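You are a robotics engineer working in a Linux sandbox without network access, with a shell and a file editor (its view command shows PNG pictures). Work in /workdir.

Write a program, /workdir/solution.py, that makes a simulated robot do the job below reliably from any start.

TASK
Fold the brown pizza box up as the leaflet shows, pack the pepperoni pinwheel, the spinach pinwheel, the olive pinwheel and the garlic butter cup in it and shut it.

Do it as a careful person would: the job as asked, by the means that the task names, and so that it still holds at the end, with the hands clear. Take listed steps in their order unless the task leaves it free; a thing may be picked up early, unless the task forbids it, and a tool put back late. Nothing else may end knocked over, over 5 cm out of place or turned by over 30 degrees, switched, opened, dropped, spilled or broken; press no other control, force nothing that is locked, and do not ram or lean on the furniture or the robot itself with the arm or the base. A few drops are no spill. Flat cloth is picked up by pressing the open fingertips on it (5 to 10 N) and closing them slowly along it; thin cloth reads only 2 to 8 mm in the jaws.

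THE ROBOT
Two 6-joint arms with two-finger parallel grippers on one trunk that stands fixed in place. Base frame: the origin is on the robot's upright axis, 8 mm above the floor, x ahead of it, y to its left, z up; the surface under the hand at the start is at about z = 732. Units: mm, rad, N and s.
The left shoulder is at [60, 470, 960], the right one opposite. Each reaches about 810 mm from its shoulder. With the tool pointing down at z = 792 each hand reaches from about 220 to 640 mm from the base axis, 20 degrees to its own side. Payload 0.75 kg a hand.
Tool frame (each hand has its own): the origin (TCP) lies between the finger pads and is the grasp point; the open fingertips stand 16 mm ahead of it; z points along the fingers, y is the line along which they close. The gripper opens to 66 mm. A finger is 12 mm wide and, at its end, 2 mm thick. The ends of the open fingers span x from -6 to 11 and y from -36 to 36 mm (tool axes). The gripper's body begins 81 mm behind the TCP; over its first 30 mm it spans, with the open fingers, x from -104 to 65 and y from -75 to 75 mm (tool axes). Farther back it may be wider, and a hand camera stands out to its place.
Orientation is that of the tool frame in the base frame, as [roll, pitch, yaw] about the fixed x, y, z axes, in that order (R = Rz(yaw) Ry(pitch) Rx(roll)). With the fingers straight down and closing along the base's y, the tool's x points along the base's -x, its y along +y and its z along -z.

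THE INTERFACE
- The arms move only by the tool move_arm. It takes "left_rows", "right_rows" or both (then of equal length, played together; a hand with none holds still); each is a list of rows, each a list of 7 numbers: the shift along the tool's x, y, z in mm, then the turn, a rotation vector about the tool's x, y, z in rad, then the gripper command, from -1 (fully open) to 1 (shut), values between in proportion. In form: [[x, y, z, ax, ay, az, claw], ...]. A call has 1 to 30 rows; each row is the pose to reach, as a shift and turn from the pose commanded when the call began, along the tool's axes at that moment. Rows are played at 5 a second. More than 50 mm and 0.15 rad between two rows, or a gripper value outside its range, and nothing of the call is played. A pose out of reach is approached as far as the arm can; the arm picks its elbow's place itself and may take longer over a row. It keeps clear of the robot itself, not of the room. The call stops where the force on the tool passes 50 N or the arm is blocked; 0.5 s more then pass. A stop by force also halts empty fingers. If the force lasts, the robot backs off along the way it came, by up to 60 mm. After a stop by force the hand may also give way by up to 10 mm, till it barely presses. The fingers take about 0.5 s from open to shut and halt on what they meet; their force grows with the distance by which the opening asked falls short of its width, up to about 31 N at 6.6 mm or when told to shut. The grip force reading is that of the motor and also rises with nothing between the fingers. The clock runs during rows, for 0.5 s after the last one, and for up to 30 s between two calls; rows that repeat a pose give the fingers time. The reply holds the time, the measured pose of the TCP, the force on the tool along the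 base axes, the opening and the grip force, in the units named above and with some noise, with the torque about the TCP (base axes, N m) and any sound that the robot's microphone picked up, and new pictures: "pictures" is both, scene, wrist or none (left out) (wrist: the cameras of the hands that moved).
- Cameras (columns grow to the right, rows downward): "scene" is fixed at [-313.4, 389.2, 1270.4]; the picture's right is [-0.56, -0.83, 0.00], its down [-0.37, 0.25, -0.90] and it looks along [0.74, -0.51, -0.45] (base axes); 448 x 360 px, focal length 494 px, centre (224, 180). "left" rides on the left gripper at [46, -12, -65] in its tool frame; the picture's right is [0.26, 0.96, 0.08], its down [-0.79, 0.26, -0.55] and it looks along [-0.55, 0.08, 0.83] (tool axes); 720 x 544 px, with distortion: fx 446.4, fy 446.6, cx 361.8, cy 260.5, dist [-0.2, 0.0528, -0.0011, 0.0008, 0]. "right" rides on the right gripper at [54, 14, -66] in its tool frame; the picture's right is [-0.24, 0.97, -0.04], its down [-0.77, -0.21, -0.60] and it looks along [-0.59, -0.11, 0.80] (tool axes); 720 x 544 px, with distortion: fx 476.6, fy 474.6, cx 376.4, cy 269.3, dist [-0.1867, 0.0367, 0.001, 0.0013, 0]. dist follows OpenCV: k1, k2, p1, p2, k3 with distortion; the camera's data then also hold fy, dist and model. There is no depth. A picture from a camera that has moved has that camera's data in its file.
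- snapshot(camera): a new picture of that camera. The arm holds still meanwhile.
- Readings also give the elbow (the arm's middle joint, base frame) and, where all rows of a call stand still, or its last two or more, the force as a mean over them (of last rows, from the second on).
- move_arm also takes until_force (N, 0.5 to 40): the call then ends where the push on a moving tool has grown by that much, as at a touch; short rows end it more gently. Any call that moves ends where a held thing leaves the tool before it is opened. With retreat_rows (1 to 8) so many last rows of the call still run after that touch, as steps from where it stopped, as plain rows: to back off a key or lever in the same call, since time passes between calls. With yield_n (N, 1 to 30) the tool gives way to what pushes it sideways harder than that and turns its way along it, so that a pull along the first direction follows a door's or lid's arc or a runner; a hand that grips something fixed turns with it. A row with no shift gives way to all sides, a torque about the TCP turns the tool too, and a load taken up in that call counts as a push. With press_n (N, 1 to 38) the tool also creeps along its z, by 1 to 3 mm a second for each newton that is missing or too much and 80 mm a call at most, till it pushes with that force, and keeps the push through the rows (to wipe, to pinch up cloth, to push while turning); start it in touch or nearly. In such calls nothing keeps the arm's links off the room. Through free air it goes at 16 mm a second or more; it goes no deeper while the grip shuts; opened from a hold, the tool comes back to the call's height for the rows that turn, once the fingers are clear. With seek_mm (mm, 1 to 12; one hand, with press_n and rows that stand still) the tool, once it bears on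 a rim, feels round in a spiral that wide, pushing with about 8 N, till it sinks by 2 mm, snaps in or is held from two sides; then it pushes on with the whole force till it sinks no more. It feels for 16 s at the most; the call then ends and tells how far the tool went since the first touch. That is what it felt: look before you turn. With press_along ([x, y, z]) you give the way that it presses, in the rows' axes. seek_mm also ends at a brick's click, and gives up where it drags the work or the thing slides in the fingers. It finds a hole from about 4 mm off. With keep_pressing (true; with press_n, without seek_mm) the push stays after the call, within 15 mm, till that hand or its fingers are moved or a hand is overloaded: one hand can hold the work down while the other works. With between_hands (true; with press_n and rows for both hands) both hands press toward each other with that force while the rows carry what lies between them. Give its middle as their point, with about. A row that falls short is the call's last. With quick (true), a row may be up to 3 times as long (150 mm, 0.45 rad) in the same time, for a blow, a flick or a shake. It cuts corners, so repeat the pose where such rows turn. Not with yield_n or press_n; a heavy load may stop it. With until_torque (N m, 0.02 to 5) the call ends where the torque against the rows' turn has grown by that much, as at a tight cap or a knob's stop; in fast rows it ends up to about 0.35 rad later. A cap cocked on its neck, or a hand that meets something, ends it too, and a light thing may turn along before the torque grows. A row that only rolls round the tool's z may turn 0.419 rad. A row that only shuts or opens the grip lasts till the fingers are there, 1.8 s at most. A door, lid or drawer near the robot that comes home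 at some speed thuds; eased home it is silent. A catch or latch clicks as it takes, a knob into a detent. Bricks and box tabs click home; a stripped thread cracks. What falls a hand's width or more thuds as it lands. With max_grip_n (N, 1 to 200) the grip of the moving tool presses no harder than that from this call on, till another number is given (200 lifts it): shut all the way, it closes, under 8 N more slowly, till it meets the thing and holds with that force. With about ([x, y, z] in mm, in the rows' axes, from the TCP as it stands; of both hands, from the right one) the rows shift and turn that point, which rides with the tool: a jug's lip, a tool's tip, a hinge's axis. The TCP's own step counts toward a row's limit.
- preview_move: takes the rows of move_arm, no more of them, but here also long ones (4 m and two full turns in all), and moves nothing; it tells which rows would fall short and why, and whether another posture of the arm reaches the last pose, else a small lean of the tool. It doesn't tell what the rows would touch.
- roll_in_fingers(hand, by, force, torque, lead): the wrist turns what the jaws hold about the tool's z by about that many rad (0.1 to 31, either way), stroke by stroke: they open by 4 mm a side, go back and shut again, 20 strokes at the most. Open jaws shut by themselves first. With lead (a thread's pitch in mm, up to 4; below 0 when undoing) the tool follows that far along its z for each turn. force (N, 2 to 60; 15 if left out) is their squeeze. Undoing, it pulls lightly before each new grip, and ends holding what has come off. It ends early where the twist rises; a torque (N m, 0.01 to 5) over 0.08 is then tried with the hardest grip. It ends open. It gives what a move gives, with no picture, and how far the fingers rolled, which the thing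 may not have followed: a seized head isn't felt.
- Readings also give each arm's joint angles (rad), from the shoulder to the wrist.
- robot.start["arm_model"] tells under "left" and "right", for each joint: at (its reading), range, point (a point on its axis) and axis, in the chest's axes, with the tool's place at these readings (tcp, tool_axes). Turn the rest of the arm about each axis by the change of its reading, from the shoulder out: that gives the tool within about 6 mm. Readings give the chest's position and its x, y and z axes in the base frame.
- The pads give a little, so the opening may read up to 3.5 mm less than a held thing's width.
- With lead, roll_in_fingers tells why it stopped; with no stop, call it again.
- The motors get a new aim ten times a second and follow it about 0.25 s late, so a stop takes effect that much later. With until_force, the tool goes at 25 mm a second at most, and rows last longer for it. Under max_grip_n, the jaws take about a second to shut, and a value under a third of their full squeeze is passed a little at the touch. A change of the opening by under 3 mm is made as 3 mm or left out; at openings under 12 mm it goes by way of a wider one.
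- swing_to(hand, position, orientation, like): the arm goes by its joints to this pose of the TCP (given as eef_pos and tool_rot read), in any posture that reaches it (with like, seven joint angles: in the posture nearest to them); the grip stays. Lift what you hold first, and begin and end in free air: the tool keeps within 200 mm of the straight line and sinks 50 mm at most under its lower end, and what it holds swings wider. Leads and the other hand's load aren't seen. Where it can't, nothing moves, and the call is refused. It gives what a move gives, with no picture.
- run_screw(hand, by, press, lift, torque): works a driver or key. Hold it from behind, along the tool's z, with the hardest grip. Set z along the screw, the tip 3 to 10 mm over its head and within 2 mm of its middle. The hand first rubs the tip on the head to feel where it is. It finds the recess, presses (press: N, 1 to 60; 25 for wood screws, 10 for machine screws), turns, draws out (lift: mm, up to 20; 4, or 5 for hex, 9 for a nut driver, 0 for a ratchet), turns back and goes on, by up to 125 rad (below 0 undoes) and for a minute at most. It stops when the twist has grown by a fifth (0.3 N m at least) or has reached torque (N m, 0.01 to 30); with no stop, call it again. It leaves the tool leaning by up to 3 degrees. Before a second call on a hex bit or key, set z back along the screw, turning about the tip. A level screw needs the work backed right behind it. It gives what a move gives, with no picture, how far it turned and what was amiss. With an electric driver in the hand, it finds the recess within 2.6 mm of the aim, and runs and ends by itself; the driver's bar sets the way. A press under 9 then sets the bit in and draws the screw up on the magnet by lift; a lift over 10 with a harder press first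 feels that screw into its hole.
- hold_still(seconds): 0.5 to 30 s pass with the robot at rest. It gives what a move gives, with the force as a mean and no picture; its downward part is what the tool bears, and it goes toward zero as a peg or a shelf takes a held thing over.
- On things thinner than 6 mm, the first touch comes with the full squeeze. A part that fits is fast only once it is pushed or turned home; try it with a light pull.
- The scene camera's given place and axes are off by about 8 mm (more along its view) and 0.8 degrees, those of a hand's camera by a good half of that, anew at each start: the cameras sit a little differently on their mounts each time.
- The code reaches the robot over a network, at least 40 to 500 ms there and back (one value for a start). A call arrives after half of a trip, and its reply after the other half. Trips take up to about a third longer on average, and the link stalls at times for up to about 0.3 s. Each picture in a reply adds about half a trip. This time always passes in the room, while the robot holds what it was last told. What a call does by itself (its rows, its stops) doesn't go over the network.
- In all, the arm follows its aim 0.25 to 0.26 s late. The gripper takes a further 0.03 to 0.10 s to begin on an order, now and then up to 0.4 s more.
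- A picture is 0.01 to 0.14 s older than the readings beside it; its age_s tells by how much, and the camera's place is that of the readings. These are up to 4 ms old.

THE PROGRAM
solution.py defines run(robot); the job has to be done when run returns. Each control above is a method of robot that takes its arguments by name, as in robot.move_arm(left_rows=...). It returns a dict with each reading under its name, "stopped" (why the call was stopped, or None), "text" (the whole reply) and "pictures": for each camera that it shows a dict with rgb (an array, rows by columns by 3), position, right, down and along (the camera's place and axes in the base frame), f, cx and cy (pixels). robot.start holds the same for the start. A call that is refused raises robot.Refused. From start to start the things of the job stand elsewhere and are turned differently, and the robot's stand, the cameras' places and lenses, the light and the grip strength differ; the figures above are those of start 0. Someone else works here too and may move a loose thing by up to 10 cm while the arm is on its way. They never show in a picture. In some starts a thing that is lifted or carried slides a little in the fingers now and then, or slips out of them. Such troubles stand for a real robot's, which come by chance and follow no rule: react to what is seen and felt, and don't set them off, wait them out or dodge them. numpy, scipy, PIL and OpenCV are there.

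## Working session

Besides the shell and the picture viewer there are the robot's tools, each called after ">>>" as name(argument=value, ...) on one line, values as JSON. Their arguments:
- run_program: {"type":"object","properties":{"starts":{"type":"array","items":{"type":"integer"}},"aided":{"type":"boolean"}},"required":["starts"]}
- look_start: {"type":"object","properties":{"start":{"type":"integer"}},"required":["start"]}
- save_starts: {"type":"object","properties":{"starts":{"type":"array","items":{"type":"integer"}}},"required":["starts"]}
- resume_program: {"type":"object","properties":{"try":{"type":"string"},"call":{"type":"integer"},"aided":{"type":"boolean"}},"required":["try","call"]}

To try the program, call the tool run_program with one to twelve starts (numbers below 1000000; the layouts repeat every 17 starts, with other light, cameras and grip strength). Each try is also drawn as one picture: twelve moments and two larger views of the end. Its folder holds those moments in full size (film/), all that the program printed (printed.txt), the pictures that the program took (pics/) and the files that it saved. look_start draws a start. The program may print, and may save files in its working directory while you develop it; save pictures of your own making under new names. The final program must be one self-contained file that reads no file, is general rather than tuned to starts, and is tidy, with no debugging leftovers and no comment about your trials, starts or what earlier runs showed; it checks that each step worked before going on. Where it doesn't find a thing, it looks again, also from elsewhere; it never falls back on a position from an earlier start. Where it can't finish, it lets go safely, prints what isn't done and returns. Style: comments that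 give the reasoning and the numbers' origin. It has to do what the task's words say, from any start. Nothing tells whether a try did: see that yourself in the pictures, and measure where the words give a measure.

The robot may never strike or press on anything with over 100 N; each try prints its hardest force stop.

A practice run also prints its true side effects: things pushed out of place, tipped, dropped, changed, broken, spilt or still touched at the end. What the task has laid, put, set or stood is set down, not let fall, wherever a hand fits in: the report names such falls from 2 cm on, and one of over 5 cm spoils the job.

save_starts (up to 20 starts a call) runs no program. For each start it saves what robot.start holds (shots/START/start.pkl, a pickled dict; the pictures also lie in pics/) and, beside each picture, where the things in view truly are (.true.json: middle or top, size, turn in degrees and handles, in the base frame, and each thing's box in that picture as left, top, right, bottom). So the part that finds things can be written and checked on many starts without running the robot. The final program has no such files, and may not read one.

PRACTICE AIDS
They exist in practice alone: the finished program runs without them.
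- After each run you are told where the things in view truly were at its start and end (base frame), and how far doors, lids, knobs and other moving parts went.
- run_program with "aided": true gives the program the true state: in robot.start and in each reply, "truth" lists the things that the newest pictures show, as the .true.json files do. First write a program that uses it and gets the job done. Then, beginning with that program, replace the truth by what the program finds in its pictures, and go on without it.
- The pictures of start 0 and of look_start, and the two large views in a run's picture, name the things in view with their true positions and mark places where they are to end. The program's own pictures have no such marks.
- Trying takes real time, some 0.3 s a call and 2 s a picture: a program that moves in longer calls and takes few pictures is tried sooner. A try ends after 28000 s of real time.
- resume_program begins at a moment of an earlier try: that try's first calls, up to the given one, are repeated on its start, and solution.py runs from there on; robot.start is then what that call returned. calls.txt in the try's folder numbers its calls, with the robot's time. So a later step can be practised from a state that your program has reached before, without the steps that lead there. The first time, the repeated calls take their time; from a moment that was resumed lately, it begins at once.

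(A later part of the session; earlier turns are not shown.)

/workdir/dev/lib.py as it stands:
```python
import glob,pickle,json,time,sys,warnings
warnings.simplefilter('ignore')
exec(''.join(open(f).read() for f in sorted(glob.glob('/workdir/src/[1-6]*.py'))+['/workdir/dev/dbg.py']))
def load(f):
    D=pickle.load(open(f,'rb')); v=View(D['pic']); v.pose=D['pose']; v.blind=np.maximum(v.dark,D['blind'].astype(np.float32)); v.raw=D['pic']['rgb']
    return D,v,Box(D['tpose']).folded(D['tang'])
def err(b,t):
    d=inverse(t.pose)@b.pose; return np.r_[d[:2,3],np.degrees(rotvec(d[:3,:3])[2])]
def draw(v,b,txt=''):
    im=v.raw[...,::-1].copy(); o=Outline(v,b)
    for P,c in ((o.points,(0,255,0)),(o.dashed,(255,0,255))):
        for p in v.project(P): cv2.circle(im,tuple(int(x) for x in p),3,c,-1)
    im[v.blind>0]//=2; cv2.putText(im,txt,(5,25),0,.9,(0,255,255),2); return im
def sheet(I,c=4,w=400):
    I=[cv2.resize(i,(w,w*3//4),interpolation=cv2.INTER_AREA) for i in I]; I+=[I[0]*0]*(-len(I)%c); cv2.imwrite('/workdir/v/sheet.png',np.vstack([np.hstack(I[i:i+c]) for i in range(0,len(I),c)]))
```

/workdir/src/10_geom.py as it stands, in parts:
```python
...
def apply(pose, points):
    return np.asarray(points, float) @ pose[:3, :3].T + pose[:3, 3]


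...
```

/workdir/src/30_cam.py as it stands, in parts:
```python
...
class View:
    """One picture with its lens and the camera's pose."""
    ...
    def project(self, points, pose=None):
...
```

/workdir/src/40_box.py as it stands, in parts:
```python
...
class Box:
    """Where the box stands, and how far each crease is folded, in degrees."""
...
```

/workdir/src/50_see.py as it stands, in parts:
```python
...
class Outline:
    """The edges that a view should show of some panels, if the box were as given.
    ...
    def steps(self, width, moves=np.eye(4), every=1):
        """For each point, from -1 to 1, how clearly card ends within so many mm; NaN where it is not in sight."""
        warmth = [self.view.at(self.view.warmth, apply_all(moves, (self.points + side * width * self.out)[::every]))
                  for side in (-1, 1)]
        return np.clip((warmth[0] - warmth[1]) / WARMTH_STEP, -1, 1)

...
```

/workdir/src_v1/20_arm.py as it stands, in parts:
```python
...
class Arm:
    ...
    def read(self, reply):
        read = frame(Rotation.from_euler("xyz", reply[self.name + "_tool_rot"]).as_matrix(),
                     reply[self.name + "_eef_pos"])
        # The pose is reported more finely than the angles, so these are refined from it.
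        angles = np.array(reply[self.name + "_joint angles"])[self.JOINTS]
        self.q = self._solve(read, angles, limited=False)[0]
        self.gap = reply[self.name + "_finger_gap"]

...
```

>>> run_program(starts=[102,103,106,107,113,115,116,117], aided=true)

```text
start 102: the program ran to its end; ended at 85 s after 36 calls; force stops 0; side effects: none; picture: runs/045_start102/film.png
truly, at the start (base frame, mm): brown pizza box middle [339.0, -142.0, 733.0], turned 172.0 degrees; pepperoni pinwheel middle [563.0, 156.0, 742.0], turned 90.0 degrees; brown pizza box inside top [338.0, -144.0, 735.0], turned 172.0 degrees; garlic butter cup middle [390.0, 123.0, 743.0], turned -80.0 degrees; brown pizza box front wall middle [356.0, -21.0, 733.0], turned to -0.0 degrees (shut 90.0, open 0.0); brown pizza box inner wall middle [364.0, 36.0, 733.0], turned to 0.0 degrees (shut 90.0, open 0.0); brown pizza box wall top middle [360.0, 8.0, 733.0], turned to -0.0 degrees (shut 90.0, open 0.0); brown pizza box left side middle [455.0, -158.0, 733.0], turned to 0.0 degrees (shut 90.0, open 0.0); brown pizza box back wall middle [321.0, -263.0, 733.0], turned to -0.0 degrees (shut 90.0, open 0.0); brown pizza box left front ear middle [472.0, -37.0, 733.0], turned to -0.0 degrees (shut 90.0, open 0.0); brown pizza box left back ear middle [437.0, -279.0, 733.0], turned to 0.0 degrees (shut 90.0, open 0.0); brown pizza box lid middle [305.0, -379.0, 733.0], turned to 0.0 degrees (shut 90.0, open 0.0); brown pizza box right lid wing middle [198.0, -367.0, 733.0], turned to 0.0 degrees (shut 90.0, open 0.0); brown pizza box left lid wing middle [411.0, -397.0, 733.0], turned to 0.0 degrees (shut 90.0, open 0.0); pizza box leaflet middle [743.0, -100.0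, 864.0], turned -84.0 degrees
truly, at the end (base frame, mm): brown pizza box middle [339.0, -142.0, 733.0], turned 172.0 degrees; pepperoni pinwheel middle [563.0, 156.0, 742.0], turned 90.0 degrees; brown pizza box inside top [338.0, -144.0, 735.0], turned 172.0 degrees; garlic butter cup middle [390.0, 123.0, 743.0], turned -80.0 degrees; brown pizza box lid flap middle [289.0, -490.0, 733.0], turned to 0.0 degrees (shut 90.0, open 0.0); brown pizza box lid middle [305.0, -379.0, 733.0], turned to 0.0 degrees (shut 90.0, open 0.0); brown pizza box left lid wing middle [411.0, -397.0, 733.0], turned to 0.0 degrees (shut 90.0, open 0.0); brown pizza box back wall middle [321.0, -263.0, 733.0], turned to -0.0 degrees (shut 90.0, open 0.0); brown pizza box inner wall middle [364.0, 36.0, 733.0], turned to 0.0 degrees (shut 90.0, open 0.0); brown pizza box left back ear middle [437.0, -279.0, 733.0], turned to 0.0 degrees (shut 90.0, open 0.0); brown pizza box wall top middle [360.0, 8.0, 733.0], turned to -0.0 degrees (shut 90.0, open 0.0); brown pizza box front wall middle [356.0, -21.0, 733.0], turned to -0.0 degrees (shut 90.0, open 0.0); brown pizza box left front ear middle [472.0, -37.0, 733.0], turned to -0.0 degrees (shut 90.0, open 0.0); brown pizza box left side middle [455.0, -158.0, 733.0], turned to 0.0 degrees (shut 90.0, open 0.0)
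truly, parts that move: brown pizza box front wall turns from 90 (shut) to 0 (open) degrees: -0 at the start, -0 to -0 on the way, -0 at the end; brown pizza box inner wall turns from 90 (shut) to 0 (open) degrees: 0 at the start, 0 to 0 on the way, 0 at the end; brown pizza box wall top turns from 90 (shut) to 0 (open) degrees: -0 at the start, -0 to -0 on the way, -0 at the end; brown pizza box left side turns from 90 (shut) to 0 (open) degrees: 0 at the start, 0 to 0 on the way, 0 at the end; brown pizza box back wall turns from 90 (shut) to 0 (open) degrees: -0 at the start, -0 to -0 on the way, -0 at the end; brown pizza box left front ear turns from 90 (shut) to 0 (open) degrees: -0 at the start, -0 to -0 on the way, -0 at the end; brown pizza box left back ear turns from 90 (shut) to 0 (open) degrees: 0 at the start, 0 to 0 on the way, 0 at the end; brown pizza box lid turns from 90 (shut) to 0 (open) degrees: 0 at the start, 0 to 0 on the way, 0 at the end

start 103: the program ran to its end; ended at 74 s after 36 calls; force stops 0; side effects: none; picture: runs/045_start103/film.png
truly, at the start (base frame, mm): brown pizza box middle [345.0, -270.0, 751.0], turned 179.0 degrees; pepperoni pinwheel middle [613.0, -96.0, 760.0], turned 67.0 degrees; brown pizza box inside top [345.0, -272.0, 753.0], turned 179.0 degrees; spinach pinwheel middle [459.0, 129.0, 760.0], turned -42.0 degrees; olive pinwheel middle [411.0, -7.0, 760.0], turned -5.0 degrees; garlic butter cup middle [283.0, -8.0, 760.0], turned 86.0 degrees; brown pizza box inner wall middle [348.0, -91.0, 751.0], turned to 0.0 degrees (shut 90.0, open 0.0); brown pizza box wall top middle [348.0, -119.0, 751.0], turned to -0.0 degrees (shut 90.0, open 0.0); brown pizza box front wall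 middle [347.0, -148.0, 751.0], turned to -0.0 degrees (shut 90.0, open 0.0); brown pizza box right front ear middle [230.0, -145.0, 751.0], turned to -0.0 degrees (shut 90.0, open 0.0); brown pizza box left front ear middle [464.0, -150.0, 751.0], turned to -0.0 degrees (shut 90.0, open 0.0); brown pizza box right side middle [228.0, -268.0, 751.0], turned to 0.0 degrees (shut 90.0, open 0.0); brown pizza box left side middle [462.0, -273.0, 751.0], turned to 0.0 degrees (shut 90.0, open 0.0); brown pizza box back wall middle [342.0, -392.0, 751.0], turned to -0.0 degrees (shut 90.0, open 0.0); brown pizza box right back ear middle [225.0, -390.0, 751.0], turned to 0.0 degrees (shut 90.0, open 0.0); brown pizza box left back ear middle [459.0, -394.0, 751.0], turned to 0.0 degrees (shut 90.0, open 0.0)
truly, at the end (base frame, mm): brown pizza box middle [345.0, -270.0, 751.0], turned 179.0 degrees; pepperoni pinwheel middle [613.0, -96.0, 760.0], turned 67.0 degrees; brown pizza box inside top [345.0, -272.0, 753.0], turned 179.0 degrees; spinach pinwheel middle [459.0, 129.0, 760.0], turned -42.0 degrees; olive pinwheel middle [411.0, -7.0, 760.0], turned -5.0 degrees; garlic butter cup middle [283.0, -8.0, 760.0], turned 86.0 degrees; brown pizza box back wall middle [342.0, -392.0, 751.0], turned to -0.0 degrees (shut 90.0, open 0.0); brown pizza box lid middle [340.0, -509.0, 751.0], turned to 0.0 degrees (shut 90.0, open 0.0); brown pizza box right lid wing middle [233.0, -511.0, 751.0], turned to 0.0 degrees (shut 90.0, open 0.0); brown pizza box right back ear middle [225.0, -390.0, 751.0], turned to 0.0 degrees (shut 90.0, open 0.0); brown pizza box left lid wing middle [447.0, -515.0, 751.0], turned to 0.0 degrees (shut 90.0, open 0.0); brown pizza box left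 back ear middle [459.0, -394.0, 751.0], turned to 0.0 degrees (shut 90.0, open 0.0); brown pizza box lid flap middle [338.0, -622.0, 751.0], turned to 0.0 degrees (shut 90.0, open 0.0); brown pizza box right side middle [228.0, -268.0, 751.0], turned to 0.0 degrees (shut 90.0, open 0.0); brown pizza box left side middle [462.0, -273.0, 751.0], turned to 0.0 degrees (shut 90.0, open 0.0); brown pizza box front wall middle [347.0, -148.0, 751.0], turned to -0.0 degrees (shut 90.0, open 0.0)
truly, parts that move: brown pizza box inner wall turns from 90 (shut) to 0 (open) degrees: 0 at the start, 0 to 0 on the way, 0 at the end; brown pizza box wall top turns from 90 (shut) to 0 (open) degrees: -0 at the start, -0 to -0 on the way, -0 at the end; brown pizza box front wall turns from 90 (shut) to 0 (open) degrees: -0 at the start, -0 to -0 on the way, -0 at the end; brown pizza box right front ear turns from 90 (shut) to 0 (open) degrees: -0 at the start, -0 to -0 on the way, -0 at the end; brown pizza box left front ear turns from 90 (shut) to 0 (open) degrees: -0 at the start, -0 to -0 on the way, -0 at the end; brown pizza box right side turns from 90 (shut) to 0 (open) degrees: 0 at the start, 0 to 0 on the way, 0 at the end; brown pizza box left side turns from 90 (shut) to 0 (open) degrees: 0 at the start, 0 to 0 on the way, 0 at the end; brown pizza box back wall turns from 90 (shut) to 0 (open) degrees: -0 at the start, -0 to -0 on the way, -0 at the end

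start 106: the program ran to its end; ended at 73 s after 35 calls; force stops 0; side effects: none; picture: runs/045_start106/film.png
truly, at the start (base frame, mm): brown pizza box middle [421.0, -136.0, 745.0], turned -170.0 degrees; pepperoni pinwheel middle [293.0, 83.0, 753.0], turned 144.0 degrees; brown pizza box inside top [421.0, -138.0, 747.0], turned -170.0 degrees; spinach pinwheel middle [373.0, 191.0, 753.0], turned 77.0 degrees; olive pinwheel middle [643.0, 177.0, 753.0], turned -59.0 degrees; garlic butter cup middle [454.0, 173.0, 754.0], turned -47.0 degrees; brown pizza box right side middle [306.0, -156.0, 745.0], turned to 0.0 degrees (shut 90.0, open 0.0); brown pizza box right front ear middle [285.0, -35.0, 745.0], turned to -0.0 degrees (shut 90.0, open 0.0); brown pizza box front wall middle [401.0, -16.0, 745.0], turned to -0.0 degrees (shut 90.0, open 0.0); brown pizza box inner wall middle [391.0, 41.0, 745.0], turned to 0.0 degrees (shut 90.0, open 0.0); brown pizza box wall top middle [396.0, 13.0, 745.0], turned to -0.0 degrees (shut 90.0, open 0.0); brown pizza box right back ear middle [326.0, -276.0, 745.0], turned to 0.0 degrees (shut 90.0, open 0.0); brown pizza box back wall middle [442.0, -257.0, 745.0], turned to -0.0 degrees (shut 90.0, open 0.0); brown pizza box left side middle [537.0, -116.0, 745.0], turned to 0.0 degrees (shut 90.0, open 0.0); brown pizza box left front ear middle [516.0, 4.0, 745.0], turned to -0.0 degrees (shut 90.0, open 0.0); brown pizza box left back ear middle [557.0, -237.0, 745.0], turned to 0.0 degrees (shut 90.0, open 0.0)
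truly, at the end (base frame, mm): brown pizza box middle [421.0, -136.0, 745.0], turned -170.0 degrees; pepperoni pinwheel middle [293.0, 83.0, 753.0], turned 144.0 degrees; brown pizza box inside top [421.0, -138.0, 747.0], turned -170.0 degrees; spinach pinwheel middle [373.0, 191.0, 753.0], turned 77.0 degrees; olive pinwheel middle [643.0, 177.0, 753.0], turned -59.0 degrees; garlic butter cup middle [454.0, 173.0, 754.0], turned -47.0 degrees; brown pizza box right lid wing middle [356.0, -393.0, 745.0], turned to 0.0 degrees (shut 90.0, open 0.0); brown pizza box lid middle [461.0, -372.0, 745.0], turned to 0.0 degrees (shut 90.0, open 0.0); brown pizza box lid flap middle [480.0, -483.0, 745.0], turned to 0.0 degrees (shut 90.0, open 0.0); brown pizza box right back ear middle [326.0, -276.0, 745.0], turned to 0.0 degrees (shut 90.0, open 0.0); brown pizza box inner wall middle [391.0, 41.0, 745.0], turned to 0.0 degrees (shut 90.0, open 0.0); brown pizza box wall top middle [396.0, 13.0, 745.0], turned to -0.0 degrees (shut 90.0, open 0.0); brown pizza box back wall middle [442.0, -257.0, 745.0], turned to -0.0 degrees (shut 90.0, open 0.0); brown pizza box front wall middle [401.0, -16.0, 745.0], turned to -0.0 degrees (shut 90.0, open 0.0); brown pizza box left lid wing middle [568.0, -357.0, 745.0], turned to 0.0 degrees (shut 90.0, open 0.0); brown pizza box left front ear middle [516.0, 4.0, 745.0], turned to -0.0 degrees (shut 90.0, open 0.0)
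truly, parts that move: brown pizza box right side turns from 90 (shut) to 0 (open) degrees: 0 at the start, 0 to 0 on the way, 0 at the end; brown pizza box right front ear turns from 90 (shut) to 0 (open) degrees: -0 at the start, -0 to -0 on the way, -0 at the end; brown pizza box front wall turns from 90 (shut) to 0 (open) degrees: -0 at the start, -0 to -0 on the way, -0 at the end; brown pizza box inner wall turns from 90 (shut) to 0 (open) degrees: 0 at the start, 0 to 0 on the way, 0 at the end; brown pizza box wall top turns from 90 (shut) to 0 (open) degrees: -0 at the start, -0 to -0 on the way, -0 at the end; brown pizza box right back ear turns from 90 (shut) to 0 (open) degrees: 0 at the start, 0 to 0 on the way, 0 at the end; brown pizza box back wall turns from 90 (shut) to 0 (open) degrees: -0 at the start, -0 to -0 on the way, -0 at the end; brown pizza box left side turns from 90 (shut) to 0 (open) degrees: 0 at the start, 0 to 0 on the way, 0 at the end

start 107: the program ran to its end; ended at 83 s after 35 calls; force stops 0; side effects: none; picture: runs/045_start107/film.png
truly, at the start (base frame, mm): brown pizza box middle [326.0, -90.0, 751.0], turned -173.0 degrees; pepperoni pinwheel middle [278.0, 136.0, 760.0], turned 138.0 degrees; brown pizza box inside top [326.0, -92.0, 753.0], turned -173.0 degrees; spinach pinwheel middle [554.0, 134.0, 760.0], turned -94.0 degrees; olive pinwheel middle [535.0, -58.0, 760.0], turned 17.0 degrees; garlic butter cup middle [529.0, 31.0, 760.0], turned -4.0 degrees; brown pizza box back wall middle [340.0, -212.0, 751.0], turned to -0.0 degrees (shut 90.0, open 0.0); brown pizza box left back ear middle [456.0, -198.0, 751.0], turned to 0.0 degrees (shut 90.0, open 0.0); brown pizza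 box inner wall middle [306.0, 88.0, 751.0], turned to 0.0 degrees (shut 90.0, open 0.0); brown pizza box left side middle [442.0, -77.0, 751.0], turned to 0.0 degrees (shut 90.0, open 0.0); brown pizza box wall top middle [309.0, 60.0, 751.0], turned to -0.0 degrees (shut 90.0, open 0.0); brown pizza box left front ear middle [428.0, 45.0, 751.0], turned to -0.0 degrees (shut 90.0, open 0.0); brown pizza box lid middle [353.0, -328.0, 751.0], turned to 0.0 degrees (shut 90.0, open 0.0); brown pizza box front wall middle [312.0, 31.0, 751.0], turned to -0.0 degrees (shut 90.0, open 0.0); brown pizza box left lid wing middle [460.0, -319.0, 751.0], turned to 0.0 degrees (shut 90.0, open 0.0); brown pizza box right lid wing middle [247.0, -344.0, 751.0], turned to 0.0 degrees (shut 90.0, open 0.0)
truly, at the end (base frame, mm): brown pizza box middle [326.0, -90.0, 751.0], turned -173.0 degrees; pepperoni pinwheel middle [278.0, 136.0, 760.0], turned 138.0 degrees; brown pizza box inside top [326.0, -92.0, 753.0], turned -173.0 degrees; spinach pinwheel middle [554.0, 134.0, 760.0], turned -94.0 degrees; olive pinwheel middle [535.0, -58.0, 760.0], turned 17.0 degrees; garlic butter cup middle [529.0, 31.0, 760.0], turned -4.0 degrees; brown pizza box lid flap middle [366.0, -440.0, 751.0], turned to 0.0 degrees (shut 90.0, open 0.0); brown pizza box lid middle [353.0, -328.0, 751.0], turned to 0.0 degrees (shut 90.0, open 0.0); brown pizza box right lid wing middle [247.0, -344.0, 751.0], turned to 0.0 degrees (shut 90.0, open 0.0); brown pizza box inner wall middle [306.0, 88.0, 751.0], turned to 0.0 degrees (shut 90.0, open 0.0); brown pizza box left lid wing middle [460.0, -319.0, 751.0], turned to 0.0 degrees (shut 90.0, open 0.0); brown pizza box wall top middle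 [309.0, 60.0, 751.0], turned to -0.0 degrees (shut 90.0, open 0.0); brown pizza box left front ear middle [428.0, 45.0, 751.0], turned to -0.0 degrees (shut 90.0, open 0.0); brown pizza box front wall middle [312.0, 31.0, 751.0], turned to -0.0 degrees (shut 90.0, open 0.0); brown pizza box back wall middle [340.0, -212.0, 751.0], turned to -0.0 degrees (shut 90.0, open 0.0); brown pizza box left back ear middle [456.0, -198.0, 751.0], turned to 0.0 degrees (shut 90.0, open 0.0)
truly, parts that move: brown pizza box back wall turns from 90 (shut) to 0 (open) degrees: -0 at the start, -0 to -0 on the way, -0 at the end; brown pizza box left back ear turns from 90 (shut) to 0 (open) degrees: 0 at the start, 0 to 0 on the way, 0 at the end; brown pizza box inner wall turns from 90 (shut) to 0 (open) degrees: 0 at the start, 0 to 0 on the way, 0 at the end; brown pizza box left side turns from 90 (shut) to 0 (open) degrees: 0 at the start, 0 to 0 on the way, 0 at the end; brown pizza box wall top turns from 90 (shut) to 0 (open) degrees: -0 at the start, -0 to -0 on the way, -0 at the end; brown pizza box left front ear turns from 90 (shut) to 0 (open) degrees: -0 at the start, -0 to -0 on the way, -0 at the end; brown pizza box lid turns from 90 (shut) to 0 (open) degrees: 0 at the start, 0 to 0 on the way, 0 at the end; brown pizza box front wall turns from 90 (shut) to 0 (open) degrees: -0 at the start, -0 to -0 on the way, -0 at the end

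start 113: the program ran to its end; ended at 74 s after 36 calls; force stops 0; side effects: none; picture: runs/045_start113/film.png
truly, at the start (base frame, mm): brown pizza box middle [292.0, -163.0, 732.0], turned -179.0 degrees; pepperoni pinwheel middle [449.0, 191.0, 740.0], turned 29.0 degrees; brown pizza box inside top [292.0, -164.0, 733.0], turned -179.0 degrees; spinach pinwheel middle [525.0, 41.0, 740.0], turned -83.0 degrees; olive pinwheel middle [384.0, 157.0, 740.0], turned -150.0 degrees; garlic butter cup middle [242.0, 131.0, 741.0], turned -52.0 degrees; brown pizza box left side middle [409.0, -161.0, 732.0], turned to 0.0 degrees (shut 90.0, open 0.0); brown pizza box front wall middle [290.0, -40.0, 732.0], turned to -0.0 degrees (shut 90.0, open 0.0); brown pizza box left front ear middle [407.0, -39.0, 732.0], turned to -0.0 degrees (shut 90.0, open 0.0); brown pizza box wall top middle [290.0, -11.0, 732.0], turned to -0.0 degrees (shut 90.0, open 0.0); brown pizza box inner wall middle [290.0, 17.0, 732.0], turned to 0.0 degrees (shut 90.0, open 0.0); brown pizza box back wall middle [293.0, -285.0, 732.0], turned to -0.0 degrees (shut 90.0, open 0.0); brown pizza box left back ear middle [410.0, -283.0, 732.0], turned to 0.0 degrees (shut 90.0, open 0.0); pizza box leaflet middle [611.0, -264.0, 863.0], turned -87.0 degrees; brown pizza box lid middle [294.0, -402.0, 732.0], turned to 0.0 degrees (shut 90.0, open 0.0); brown pizza box left lid wing middle [401.0, -404.0, 732.0], turned to 0.0 degrees (shut 90.0, open 0.0)
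truly, at the end (base frame, mm): brown pizza box middle [292.0, -163.0, 732.0], turned -179.0 degrees; pepperoni pinwheel middle [449.0, 191.0, 740.0], turned 29.0 degrees; brown pizza box inside top [292.0, -164.0, 733.0], turned -179.0 degrees; spinach pinwheel middle [525.0, 41.0, 740.0], turned -83.0 degrees; olive pinwheel middle [384.0, 157.0, 740.0], turned -150.0 degrees; garlic butter cup middle [242.0, 131.0, 741.0], turned -52.0 degrees; brown pizza box lid middle [294.0, -402.0, 732.0], turned to 0.0 degrees (shut 90.0, open 0.0); brown pizza box lid flap middle [295.0, -514.0, 732.0], turned to 0.0 degrees (shut 90.0, open 0.0); brown pizza box left lid wing middle [401.0, -404.0, 732.0], turned to 0.0 degrees (shut 90.0, open 0.0); brown pizza box back wall middle [293.0, -285.0, 732.0], turned to -0.0 degrees (shut 90.0, open 0.0); brown pizza box left back ear middle [410.0, -283.0, 732.0], turned to 0.0 degrees (shut 90.0, open 0.0); brown pizza box inner wall middle [290.0, 17.0, 732.0], turned to 0.0 degrees (shut 90.0, open 0.0); brown pizza box wall top middle [290.0, -11.0, 732.0], turned to -0.0 degrees (shut 90.0, open 0.0); brown pizza box left front ear middle [407.0, -39.0, 732.0], turned to -0.0 degrees (shut 90.0, open 0.0); pizza box leaflet middle [611.0, -264.0, 863.0], turned -87.0 degrees; brown pizza box front wall middle [290.0, -40.0, 732.0], turned to -0.0 degrees (shut 90.0, open 0.0)
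truly, parts that move: brown pizza box left side turns from 90 (shut) to 0 (open) degrees: 0 at the start, 0 to 0 on the way, 0 at the end; brown pizza box front wall turns from 90 (shut) to 0 (open) degrees: -0 at the start, -0 to -0 on the way, -0 at the end; brown pizza box left front ear turns from 90 (shut) to 0 (open) degrees: -0 at the start, -0 to -0 on the way, -0 at the end; brown pizza box wall top turns from 90 (shut) to 0 (open) degrees: -0 at the start, -0 to -0 on the way, -0 at the end; brown pizza box inner wall turns from 90 (shut) to 0 (open) degrees: 0 at the start, 0 to 0 on the way, 0 at the end; brown pizza box back wall turns from 90 (shut) to 0 (open) degrees: -0 at the start, -0 to -0 on the way, -0 at the end; brown pizza box left back ear turns from 90 (shut) to 0 (open) degrees: 0 at the start, 0 to 0 on the way, 0 at the end; brown pizza box lid turns from 90 (shut) to 0 (open) degrees: 0 at the start, 0 to 0 on the way, 0 at the end

start 115: the program ran to its end; ended at 71 s after 35 calls; force stops 0; side effects: none; picture: runs/045_start115/film.png
truly, at the start (base frame, mm): brown pizza box middle [363.0, -160.0, 741.0], turned 168.0 degrees; pepperoni pinwheel middle [622.0, 97.0, 750.0], turned -43.0 degrees; brown pizza box inside top [363.0, -162.0, 743.0], turned 168.0 degrees; spinach pinwheel middle [399.0, 116.0, 750.0], turned -44.0 degrees; olive pinwheel middle [508.0, 143.0, 750.0], turned 52.0 degrees; garlic butter cup middle [587.0, 10.0, 750.0], turned 171.0 degrees; brown pizza box left side middle [478.0, -183.0, 741.0], turned to 0.0 degrees (shut 90.0, open 0.0); brown pizza box back wall middle [339.0, -280.0, 741.0], turned to -0.0 degrees (shut 90.0, open 0.0); brown pizza box right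 side middle [248.0, -136.0, 741.0], turned to 0.0 degrees (shut 90.0, open 0.0); brown pizza box front wall middle [388.0, -40.0, 741.0], turned to -0.0 degrees (shut 90.0, open 0.0); brown pizza box left back ear middle [453.0, -303.0, 741.0], turned to 0.0 degrees (shut 90.0, open 0.0); brown pizza box wall top middle [394.0, -12.0, 741.0], turned to -0.0 degrees (shut 90.0, open 0.0); brown pizza box left front ear middle [503.0, -63.0, 741.0], turned to -0.0 degrees (shut 90.0, open 0.0); brown pizza box right back ear middle [224.0, -256.0, 741.0], turned to 0.0 degrees (shut 90.0, open 0.0); brown pizza box inner wall middle [399.0, 16.0, 741.0], turned to 0.0 degrees (shut 90.0, open 0.0); brown pizza box right front ear middle [273.0, -16.0, 741.0], turned to -0.0 degrees (shut 90.0, open 0.0)
truly, at the end (base frame, mm): brown pizza box middle [363.0, -160.0, 741.0], turned 168.0 degrees; pepperoni pinwheel middle [622.0, 97.0, 750.0], turned -43.0 degrees; brown pizza box inside top [363.0, -162.0, 743.0], turned 168.0 degrees; spinach pinwheel middle [399.0, 116.0, 750.0], turned -44.0 degrees; olive pinwheel middle [508.0, 143.0, 750.0], turned 52.0 degrees; garlic butter cup middle [587.0, 10.0, 750.0], turned 171.0 degrees; brown pizza box lid middle [315.0, -394.0, 741.0], turned to 0.0 degrees (shut 90.0, open 0.0); brown pizza box lid flap middle [292.0, -504.0, 741.0], turned to 0.0 degrees (shut 90.0, open 0.0); brown pizza box left lid wing middle [419.0, -419.0, 741.0], turned to 0.0 degrees (shut 90.0, open 0.0); brown pizza box right lid wing middle [209.0, -376.0, 741.0], turned to 0.0 degrees (shut 90.0, open 0.0); brown pizza box back wall middle [339.0, -280.0, 741.0], turned to -0.0 degrees (shut 90.0, open 0.0); brown pizza box left back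 ear middle [453.0, -303.0, 741.0], turned to 0.0 degrees (shut 90.0, open 0.0); brown pizza box inner wall middle [399.0, 16.0, 741.0], turned to 0.0 degrees (shut 90.0, open 0.0); brown pizza box right back ear middle [224.0, -256.0, 741.0], turned to 0.0 degrees (shut 90.0, open 0.0); brown pizza box wall top middle [394.0, -12.0, 741.0], turned to -0.0 degrees (shut 90.0, open 0.0); brown pizza box front wall middle [388.0, -40.0, 741.0], turned to -0.0 degrees (shut 90.0, open 0.0)
truly, parts that move: brown pizza box left side turns from 90 (shut) to 0 (open) degrees: 0 at the start, 0 to 0 on the way, 0 at the end; brown pizza box back wall turns from 90 (shut) to 0 (open) degrees: -0 at the start, -0 to -0 on the way, -0 at the end; brown pizza box right side turns from 90 (shut) to 0 (open) degrees: 0 at the start, 0 to 0 on the way, 0 at the end; brown pizza box front wall turns from 90 (shut) to 0 (open) degrees: -0 at the start, -0 to -0 on the way, -0 at the end; brown pizza box left back ear turns from 90 (shut) to 0 (open) degrees: 0 at the start, 0 to 0 on the way, 0 at the end; brown pizza box wall top turns from 90 (shut) to 0 (open) degrees: -0 at the start, -0 to -0 on the way, -0 at the end; brown pizza box left front ear turns from 90 (shut) to 0 (open) degrees: -0 at the start, -0 to -0 on the way, -0 at the end; brown pizza box right back ear turns from 90 (shut) to 0 (open) degrees: 0 at the start, 0 to 0 on the way, 0 at the end

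start 116: the program ran to its end; ended at 73 s after 35 calls; force stops 0; side effects: none; picture: runs/045_start116/film.png
truly, at the start (base frame, mm): brown pizza box middle [431.0, -347.0, 746.0], turned -179.0 degrees; pepperoni pinwheel middle [553.0, -27.0, 754.0], turned 121.0 degrees; brown pizza box inside top [431.0, -349.0, 747.0], turned -179.0 degrees; spinach pinwheel middle [377.0, -7.0, 754.0], turned 100.0 degrees; olive pinwheel middle [568.0, -145.0, 754.0], turned -20.0 degrees; garlic butter cup middle [299.0, -93.0, 756.0], turned 71.0 degrees; brown pizza box back wall middle [433.0, -469.0, 746.0], turned to -0.0 degrees (shut 90.0, open 0.0); brown pizza box right back ear middle [316.0, -471.0, 746.0], turned to 0.0 degrees (shut 90.0, open 0.0); brown pizza box right side middle [314.0, -349.0, 746.0], turned to 0.0 degrees (shut 90.0, open 0.0); brown pizza box left back ear middle [550.0, -466.0, 746.0], turned to 0.0 degrees (shut 90.0, open 0.0); brown pizza box lid middle [436.0, -586.0, 746.0], turned to 0.0 degrees (shut 90.0, open 0.0); pizza box leaflet middle [677.0, -409.0, 877.0], turned -87.0 degrees; brown pizza box left side middle [548.0, -344.0, 746.0], turned to 0.0 degrees (shut 90.0, open 0.0); brown pizza box right lid wing middle [329.0, -592.0, 746.0], turned to 0.0 degrees (shut 90.0, open 0.0); brown pizza box front wall middle [428.0, -225.0, 746.0], turned to -0.0 degrees (shut 90.0, open 0.0); brown pizza box left lid wing middle [543.0, -587.0, 746.0], turned to 0.0 degrees (shut 90.0, open 0.0)
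truly, at the end (base frame, mm): brown pizza box middle [431.0, -347.0, 746.0], turned -179.0 degrees; pepperoni pinwheel middle [553.0, -27.0, 754.0], turned 121.0 degrees; brown pizza box inside top [431.0, -349.0, 747.0], turned -179.0 degrees; spinach pinwheel middle [377.0, -7.0, 754.0], turned 100.0 degrees; olive pinwheel middle [568.0, -145.0, 754.0], turned -20.0 degrees; garlic butter cup middle [299.0, -93.0, 756.0], turned 71.0 degrees; brown pizza box right back ear middle [316.0, -471.0, 746.0], turned to 0.0 degrees (shut 90.0, open 0.0); brown pizza box right side middle [314.0, -349.0, 746.0], turned to 0.0 degrees (shut 90.0, open 0.0); brown pizza box back wall middle [433.0, -469.0, 746.0], turned to -0.0 degrees (shut 90.0, open 0.0); brown pizza box right lid wing middle [329.0, -592.0, 746.0], turned to 0.0 degrees (shut 90.0, open 0.0); brown pizza box lid middle [436.0, -586.0, 746.0], turned to 0.0 degrees (shut 90.0, open 0.0); brown pizza box left back ear middle [550.0, -466.0, 746.0], turned to 0.0 degrees (shut 90.0, open 0.0); brown pizza box right front ear middle [311.0, -227.0, 746.0], turned to -0.0 degrees (shut 90.0, open 0.0); brown pizza box left side middle [548.0, -344.0, 746.0], turned to 0.0 degrees (shut 90.0, open 0.0); brown pizza box front wall middle [428.0, -225.0, 746.0], turned to -0.0 degrees (shut 90.0, open 0.0); brown pizza box left lid wing middle [543.0, -587.0, 746.0], turned to 0.0 degrees (shut 90.0, open 0.0)
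truly, parts that move: brown pizza box back wall turns from 90 (shut) to 0 (open) degrees: -0 at the start, -0 to -0 on the way, -0 at the end; brown pizza box right back ear turns from 90 (shut) to 0 (open) degrees: 0 at the start, 0 to 0 on the way, 0 at the end; brown pizza box right side turns from 90 (shut) to 0 (open) degrees: 0 at the start, 0 to 0 on the way, 0 at the end; brown pizza box left back ear turns from 90 (shut) to 0 (open) degrees: 0 at the start, 0 to 0 on the way, 0 at the end; brown pizza box lid turns from 90 (shut) to 0 (open) degrees: 0 at the start, 0 to 0 on the way, 0 at the end; brown pizza box left side turns from 90 (shut) to 0 (open) degrees: 0 at the start, 0 to 0 on the way, 0 at the end; brown pizza box right lid wing turns from 90 (shut) to 0 (open) degrees: 0 at the start, 0 to 0 on the way, 0 at the end; brown pizza box front wall turns from 90 (shut) to 0 (open) degrees: -0 at the start, -0 to -0 on the way, -0 at the end

start 117: the program ran to its end; ended at 74 s after 36 calls; force stops 0; side effects: none; picture: runs/045_start117/film.png
truly, at the start (base frame, mm): brown pizza box middle [348.0, -289.0, 734.0], turned 164.0 degrees; pepperoni pinwheel middle [554.0, 45.0, 742.0], turned 82.0 degrees; brown pizza box inside top [347.0, -290.0, 736.0], turned 164.0 degrees; spinach pinwheel middle [430.0, 63.0, 742.0], turned 151.0 degrees; olive pinwheel middle [469.0, -36.0, 742.0], turned 133.0 degrees; garlic butter cup middle [325.0, 100.0, 744.0], turned 145.0 degrees; brown pizza box front wall middle [382.0, -171.0, 734.0], turned to -0.0 degrees (shut 90.0, open 0.0); brown pizza box wall top middle [389.0, -143.0, 734.0], turned to -0.0 degrees (shut 90.0, open 0.0); brown pizza box inner wall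 middle [397.0, -116.0, 734.0], turned to 0.0 degrees (shut 90.0, open 0.0); brown pizza box right front ear middle [269.0, -139.0, 734.0], turned to -0.0 degrees (shut 90.0, open 0.0); brown pizza box right side middle [235.0, -256.0, 734.0], turned to 0.0 degrees (shut 90.0, open 0.0); brown pizza box left front ear middle [494.0, -203.0, 734.0], turned to -0.0 degrees (shut 90.0, open 0.0); brown pizza box left side middle [460.0, -321.0, 734.0], turned to 0.0 degrees (shut 90.0, open 0.0); brown pizza box back wall middle [314.0, -406.0, 734.0], turned to -0.0 degrees (shut 90.0, open 0.0); brown pizza box right back ear middle [202.0, -373.0, 734.0], turned to 0.0 degrees (shut 90.0, open 0.0); brown pizza box left back ear middle [426.0, -438.0, 734.0], turned to 0.0 degrees (shut 90.0, open 0.0)
truly, at the end (base frame, mm): brown pizza box middle [348.0, -289.0, 734.0], turned 164.0 degrees; pepperoni pinwheel middle [554.0, 45.0, 742.0], turned 82.0 degrees; brown pizza box inside top [347.0, -290.0, 736.0], turned 164.0 degrees; spinach pinwheel middle [430.0, 63.0, 742.0], turned 151.0 degrees; olive pinwheel middle [469.0, -36.0, 742.0], turned 133.0 degrees; garlic butter cup middle [325.0, 100.0, 744.0], turned 145.0 degrees; brown pizza box back wall middle [314.0, -406.0, 734.0], turned to -0.0 degrees (shut 90.0, open 0.0); brown pizza box lid middle [281.0, -519.0, 734.0], turned to 0.0 degrees (shut 90.0, open 0.0); brown pizza box left back ear middle [426.0, -438.0, 734.0], turned to 0.0 degrees (shut 90.0, open 0.0); brown pizza box left lid wing middle [383.0, -552.0, 734.0], turned to 0.0 degrees (shut 90.0, open 0.0); brown pizza box right back ear middle [202.0, -373.0, 734.0], turned to 0.0 degrees (shut 90.0, open 0.0); brown pizza box right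 lid wing middle [178.0, -492.0, 734.0], turned to 0.0 degrees (shut 90.0, open 0.0); brown pizza box left side middle [460.0, -321.0, 734.0], turned to 0.0 degrees (shut 90.0, open 0.0); brown pizza box lid flap middle [250.0, -627.0, 734.0], turned to 0.0 degrees (shut 90.0, open 0.0); brown pizza box right side middle [235.0, -256.0, 734.0], turned to 0.0 degrees (shut 90.0, open 0.0); brown pizza box front wall middle [382.0, -171.0, 734.0], turned to -0.0 degrees (shut 90.0, open 0.0)
truly, parts that move: brown pizza box front wall turns from 90 (shut) to 0 (open) degrees: -0 at the start, -0 to -0 on the way, -0 at the end; brown pizza box wall top turns from 90 (shut) to 0 (open) degrees: -0 at the start, -0 to -0 on the way, -0 at the end; brown pizza box inner wall turns from 90 (shut) to 0 (open) degrees: 0 at the start, 0 to 0 on the way, 0 at the end; brown pizza box right front ear turns from 90 (shut) to 0 (open) degrees: -0 at the start, -0 to -0 on the way, -0 at the end; brown pizza box right side turns from 90 (shut) to 0 (open) degrees: 0 at the start, 0 to 0 on the way, 0 at the end; brown pizza box left front ear turns from 90 (shut) to 0 (open) degrees: -0 at the start, -0 to -0 on the way, -0 at the end; brown pizza box left side turns from 90 (shut) to 0 (open) degrees: 0 at the start, 0 to 0 on the way, 0 at the end; brown pizza box back wall turns from 90 (shut) to 0 (open) degrees: -0 at the start, -0 to -0 on the way, -0 at the end
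```

```bash
cd /workdir && ./pr . 330 | sed 's/, /,/g; s/),(/ /g'; cat >> dev/lib.py <<'E'
def survey(d):
    D=pickle.load(open(d+'/survey.pkl','rb')); V=[]
    for p,pose,bl,n in D['views']:
        v=View(p); v.pose=pose; v.blind=np.maximum(v.dark,bl.astype(np.float32)); v.raw=p['rgb']; V.append(v)
    F={k:(apply(D['E'],t['centre']),t['size']) for k,t in D['T'].items() if 'pinw' in k or 'cup' in k}
    return Box(D['box']),V,F
E
python3 -c "
exec(open('dev/lib.py').read())
b,V,F=survey('runs/045_start116'); sheet([draw(v,b) for v in V],5,320)"
```

```text
== runs/045_start102
cal 5s err [-2.6 2.3 1. ] sup [(211,0.92 126,1.0 133,0.97 125,0.96 68,1.0 102,0.97 128,0.98 162,0.98 93,1.0 158,0.98 169,0.95 110,1.0 257,0.93 151,0.94 22,0.91)]
== runs/045_start103
cal 5s err [0.6 2.2 1.6] sup [(205,0.83 65,1.0 169,0.67 76,0.99 78,0.72 33,0.91 80,1.0 212,0.75 133,0.98 185,0.99 177,0.99 249,0.71 232,0.88 104,0.98 15,0.9)]
== runs/045_start106
cal 5s err [-1. 1.1 2.1] sup [(203,0.98 121,0.98 184,0.99 170,0.98 87,0.99 139,0.99 117,0.99 156,1.0 97,1.0 193,0.99 192,0.97 118,1.0 233,0.99 218,0.92 102,0.98)]
== runs/045_start107
cal 5s err [-0.2 2.5 0.7] sup [(163,0.68 76,0.86 130,0.66 126,0.74 82,0.7 98,0.63 104,0.96 136,0.69 80,0.94 104,0.94 181,0.87 115,0.73 206,0.83 184,0.91 48,0.98)]
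== runs/045_start113
cal 5s err [-2.2 -0.3 1.1] sup [(191,0.78 75,0.97 133,0.9 109,0.83 68,0.98 102,0.8 73,1.0 106,0.98 96,0.82 106,0.93 169,0.95 126,0.99 273,0.95 139,0.95 42,0.98)]
== runs/045_start115
cal 5s err [5. 0.5 4.4] sup [(219,0.97 147,0.94 158,0.98 152,0.98 109,0.97 135,0.91 116,1.0 205,1.0 171,0.98 216,0.98 216,0.98 151,0.97 246,0.99 183,0.93 88,1.0)]
== runs/045_start116
solution.py:796: RuntimeWarning: Mean of empty slice.
 print('cal %.0fs'%(time.process_time()-t),'err',(box.pose-tb.pose)[:3,3],'sup',[(len(s),round(float(s.mean()),2)) for v in views for s in [Outline(v,box).support()]])
numpy/_core/_methods.py:144: RuntimeWarning: invalid value encountered in scalar divide
 ret = ret.dtype.type(ret / rcount)
cal 5s err [-1.7 2.8 1.3] sup [(205,0.93 104,0.94 188,0.91 129,0.82 99,0.92 129,0.91 76,0.94 203,0.93 202,0.88 224,0.88 221,0.86 311,0.88 258,0.89 184,0.81 0,nan)]
== runs/045_start117
cal 5s err [-1.2 2.2 4.2] sup [(215,0.72 119,0.82 143,0.76 97,0.99 103,0.69 71,0.74 78,1.0 215,0.68 199,0.94 213,0.84 211,0.85 237,0.6 268,0.82 158,0.87 37,0.96)]
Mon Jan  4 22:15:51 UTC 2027
```

View /workdir/v/sheet.png

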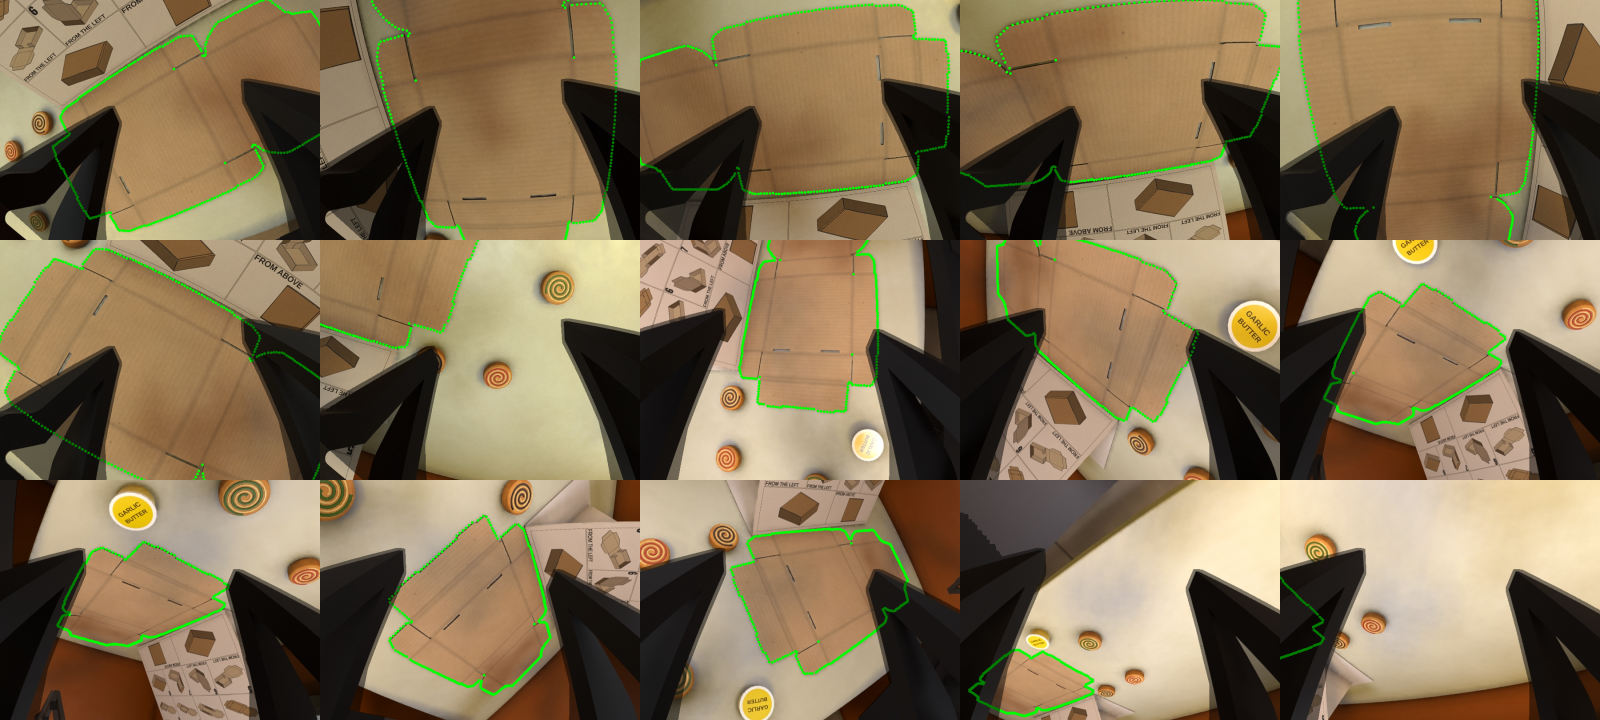

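```bash
cd /workdir && python3 -c "
exec(open('dev/lib.py').read())
I=[]
for n,ks in ((103,(2,11)),(107,(2,5,7)),(117,(0,7,11))):
    b,V,F=survey(f'runs/045_start{n}')
    for k in ks:
        v=V[k]; o=Outline(v,b); s=np.mean([o.steps(w) for w in (1.5,3,5)],0); im=v.raw[...,::-1].copy()
        for p,q in zip(v.project(o.points+8*o.out),s):
            if q<.5: cv2.circle(im,tuple(int(x) for x in p),3,(0,0,255),-1)
        I.append(im)
sheet(I,4,400)"
```

```text
(no output)
```

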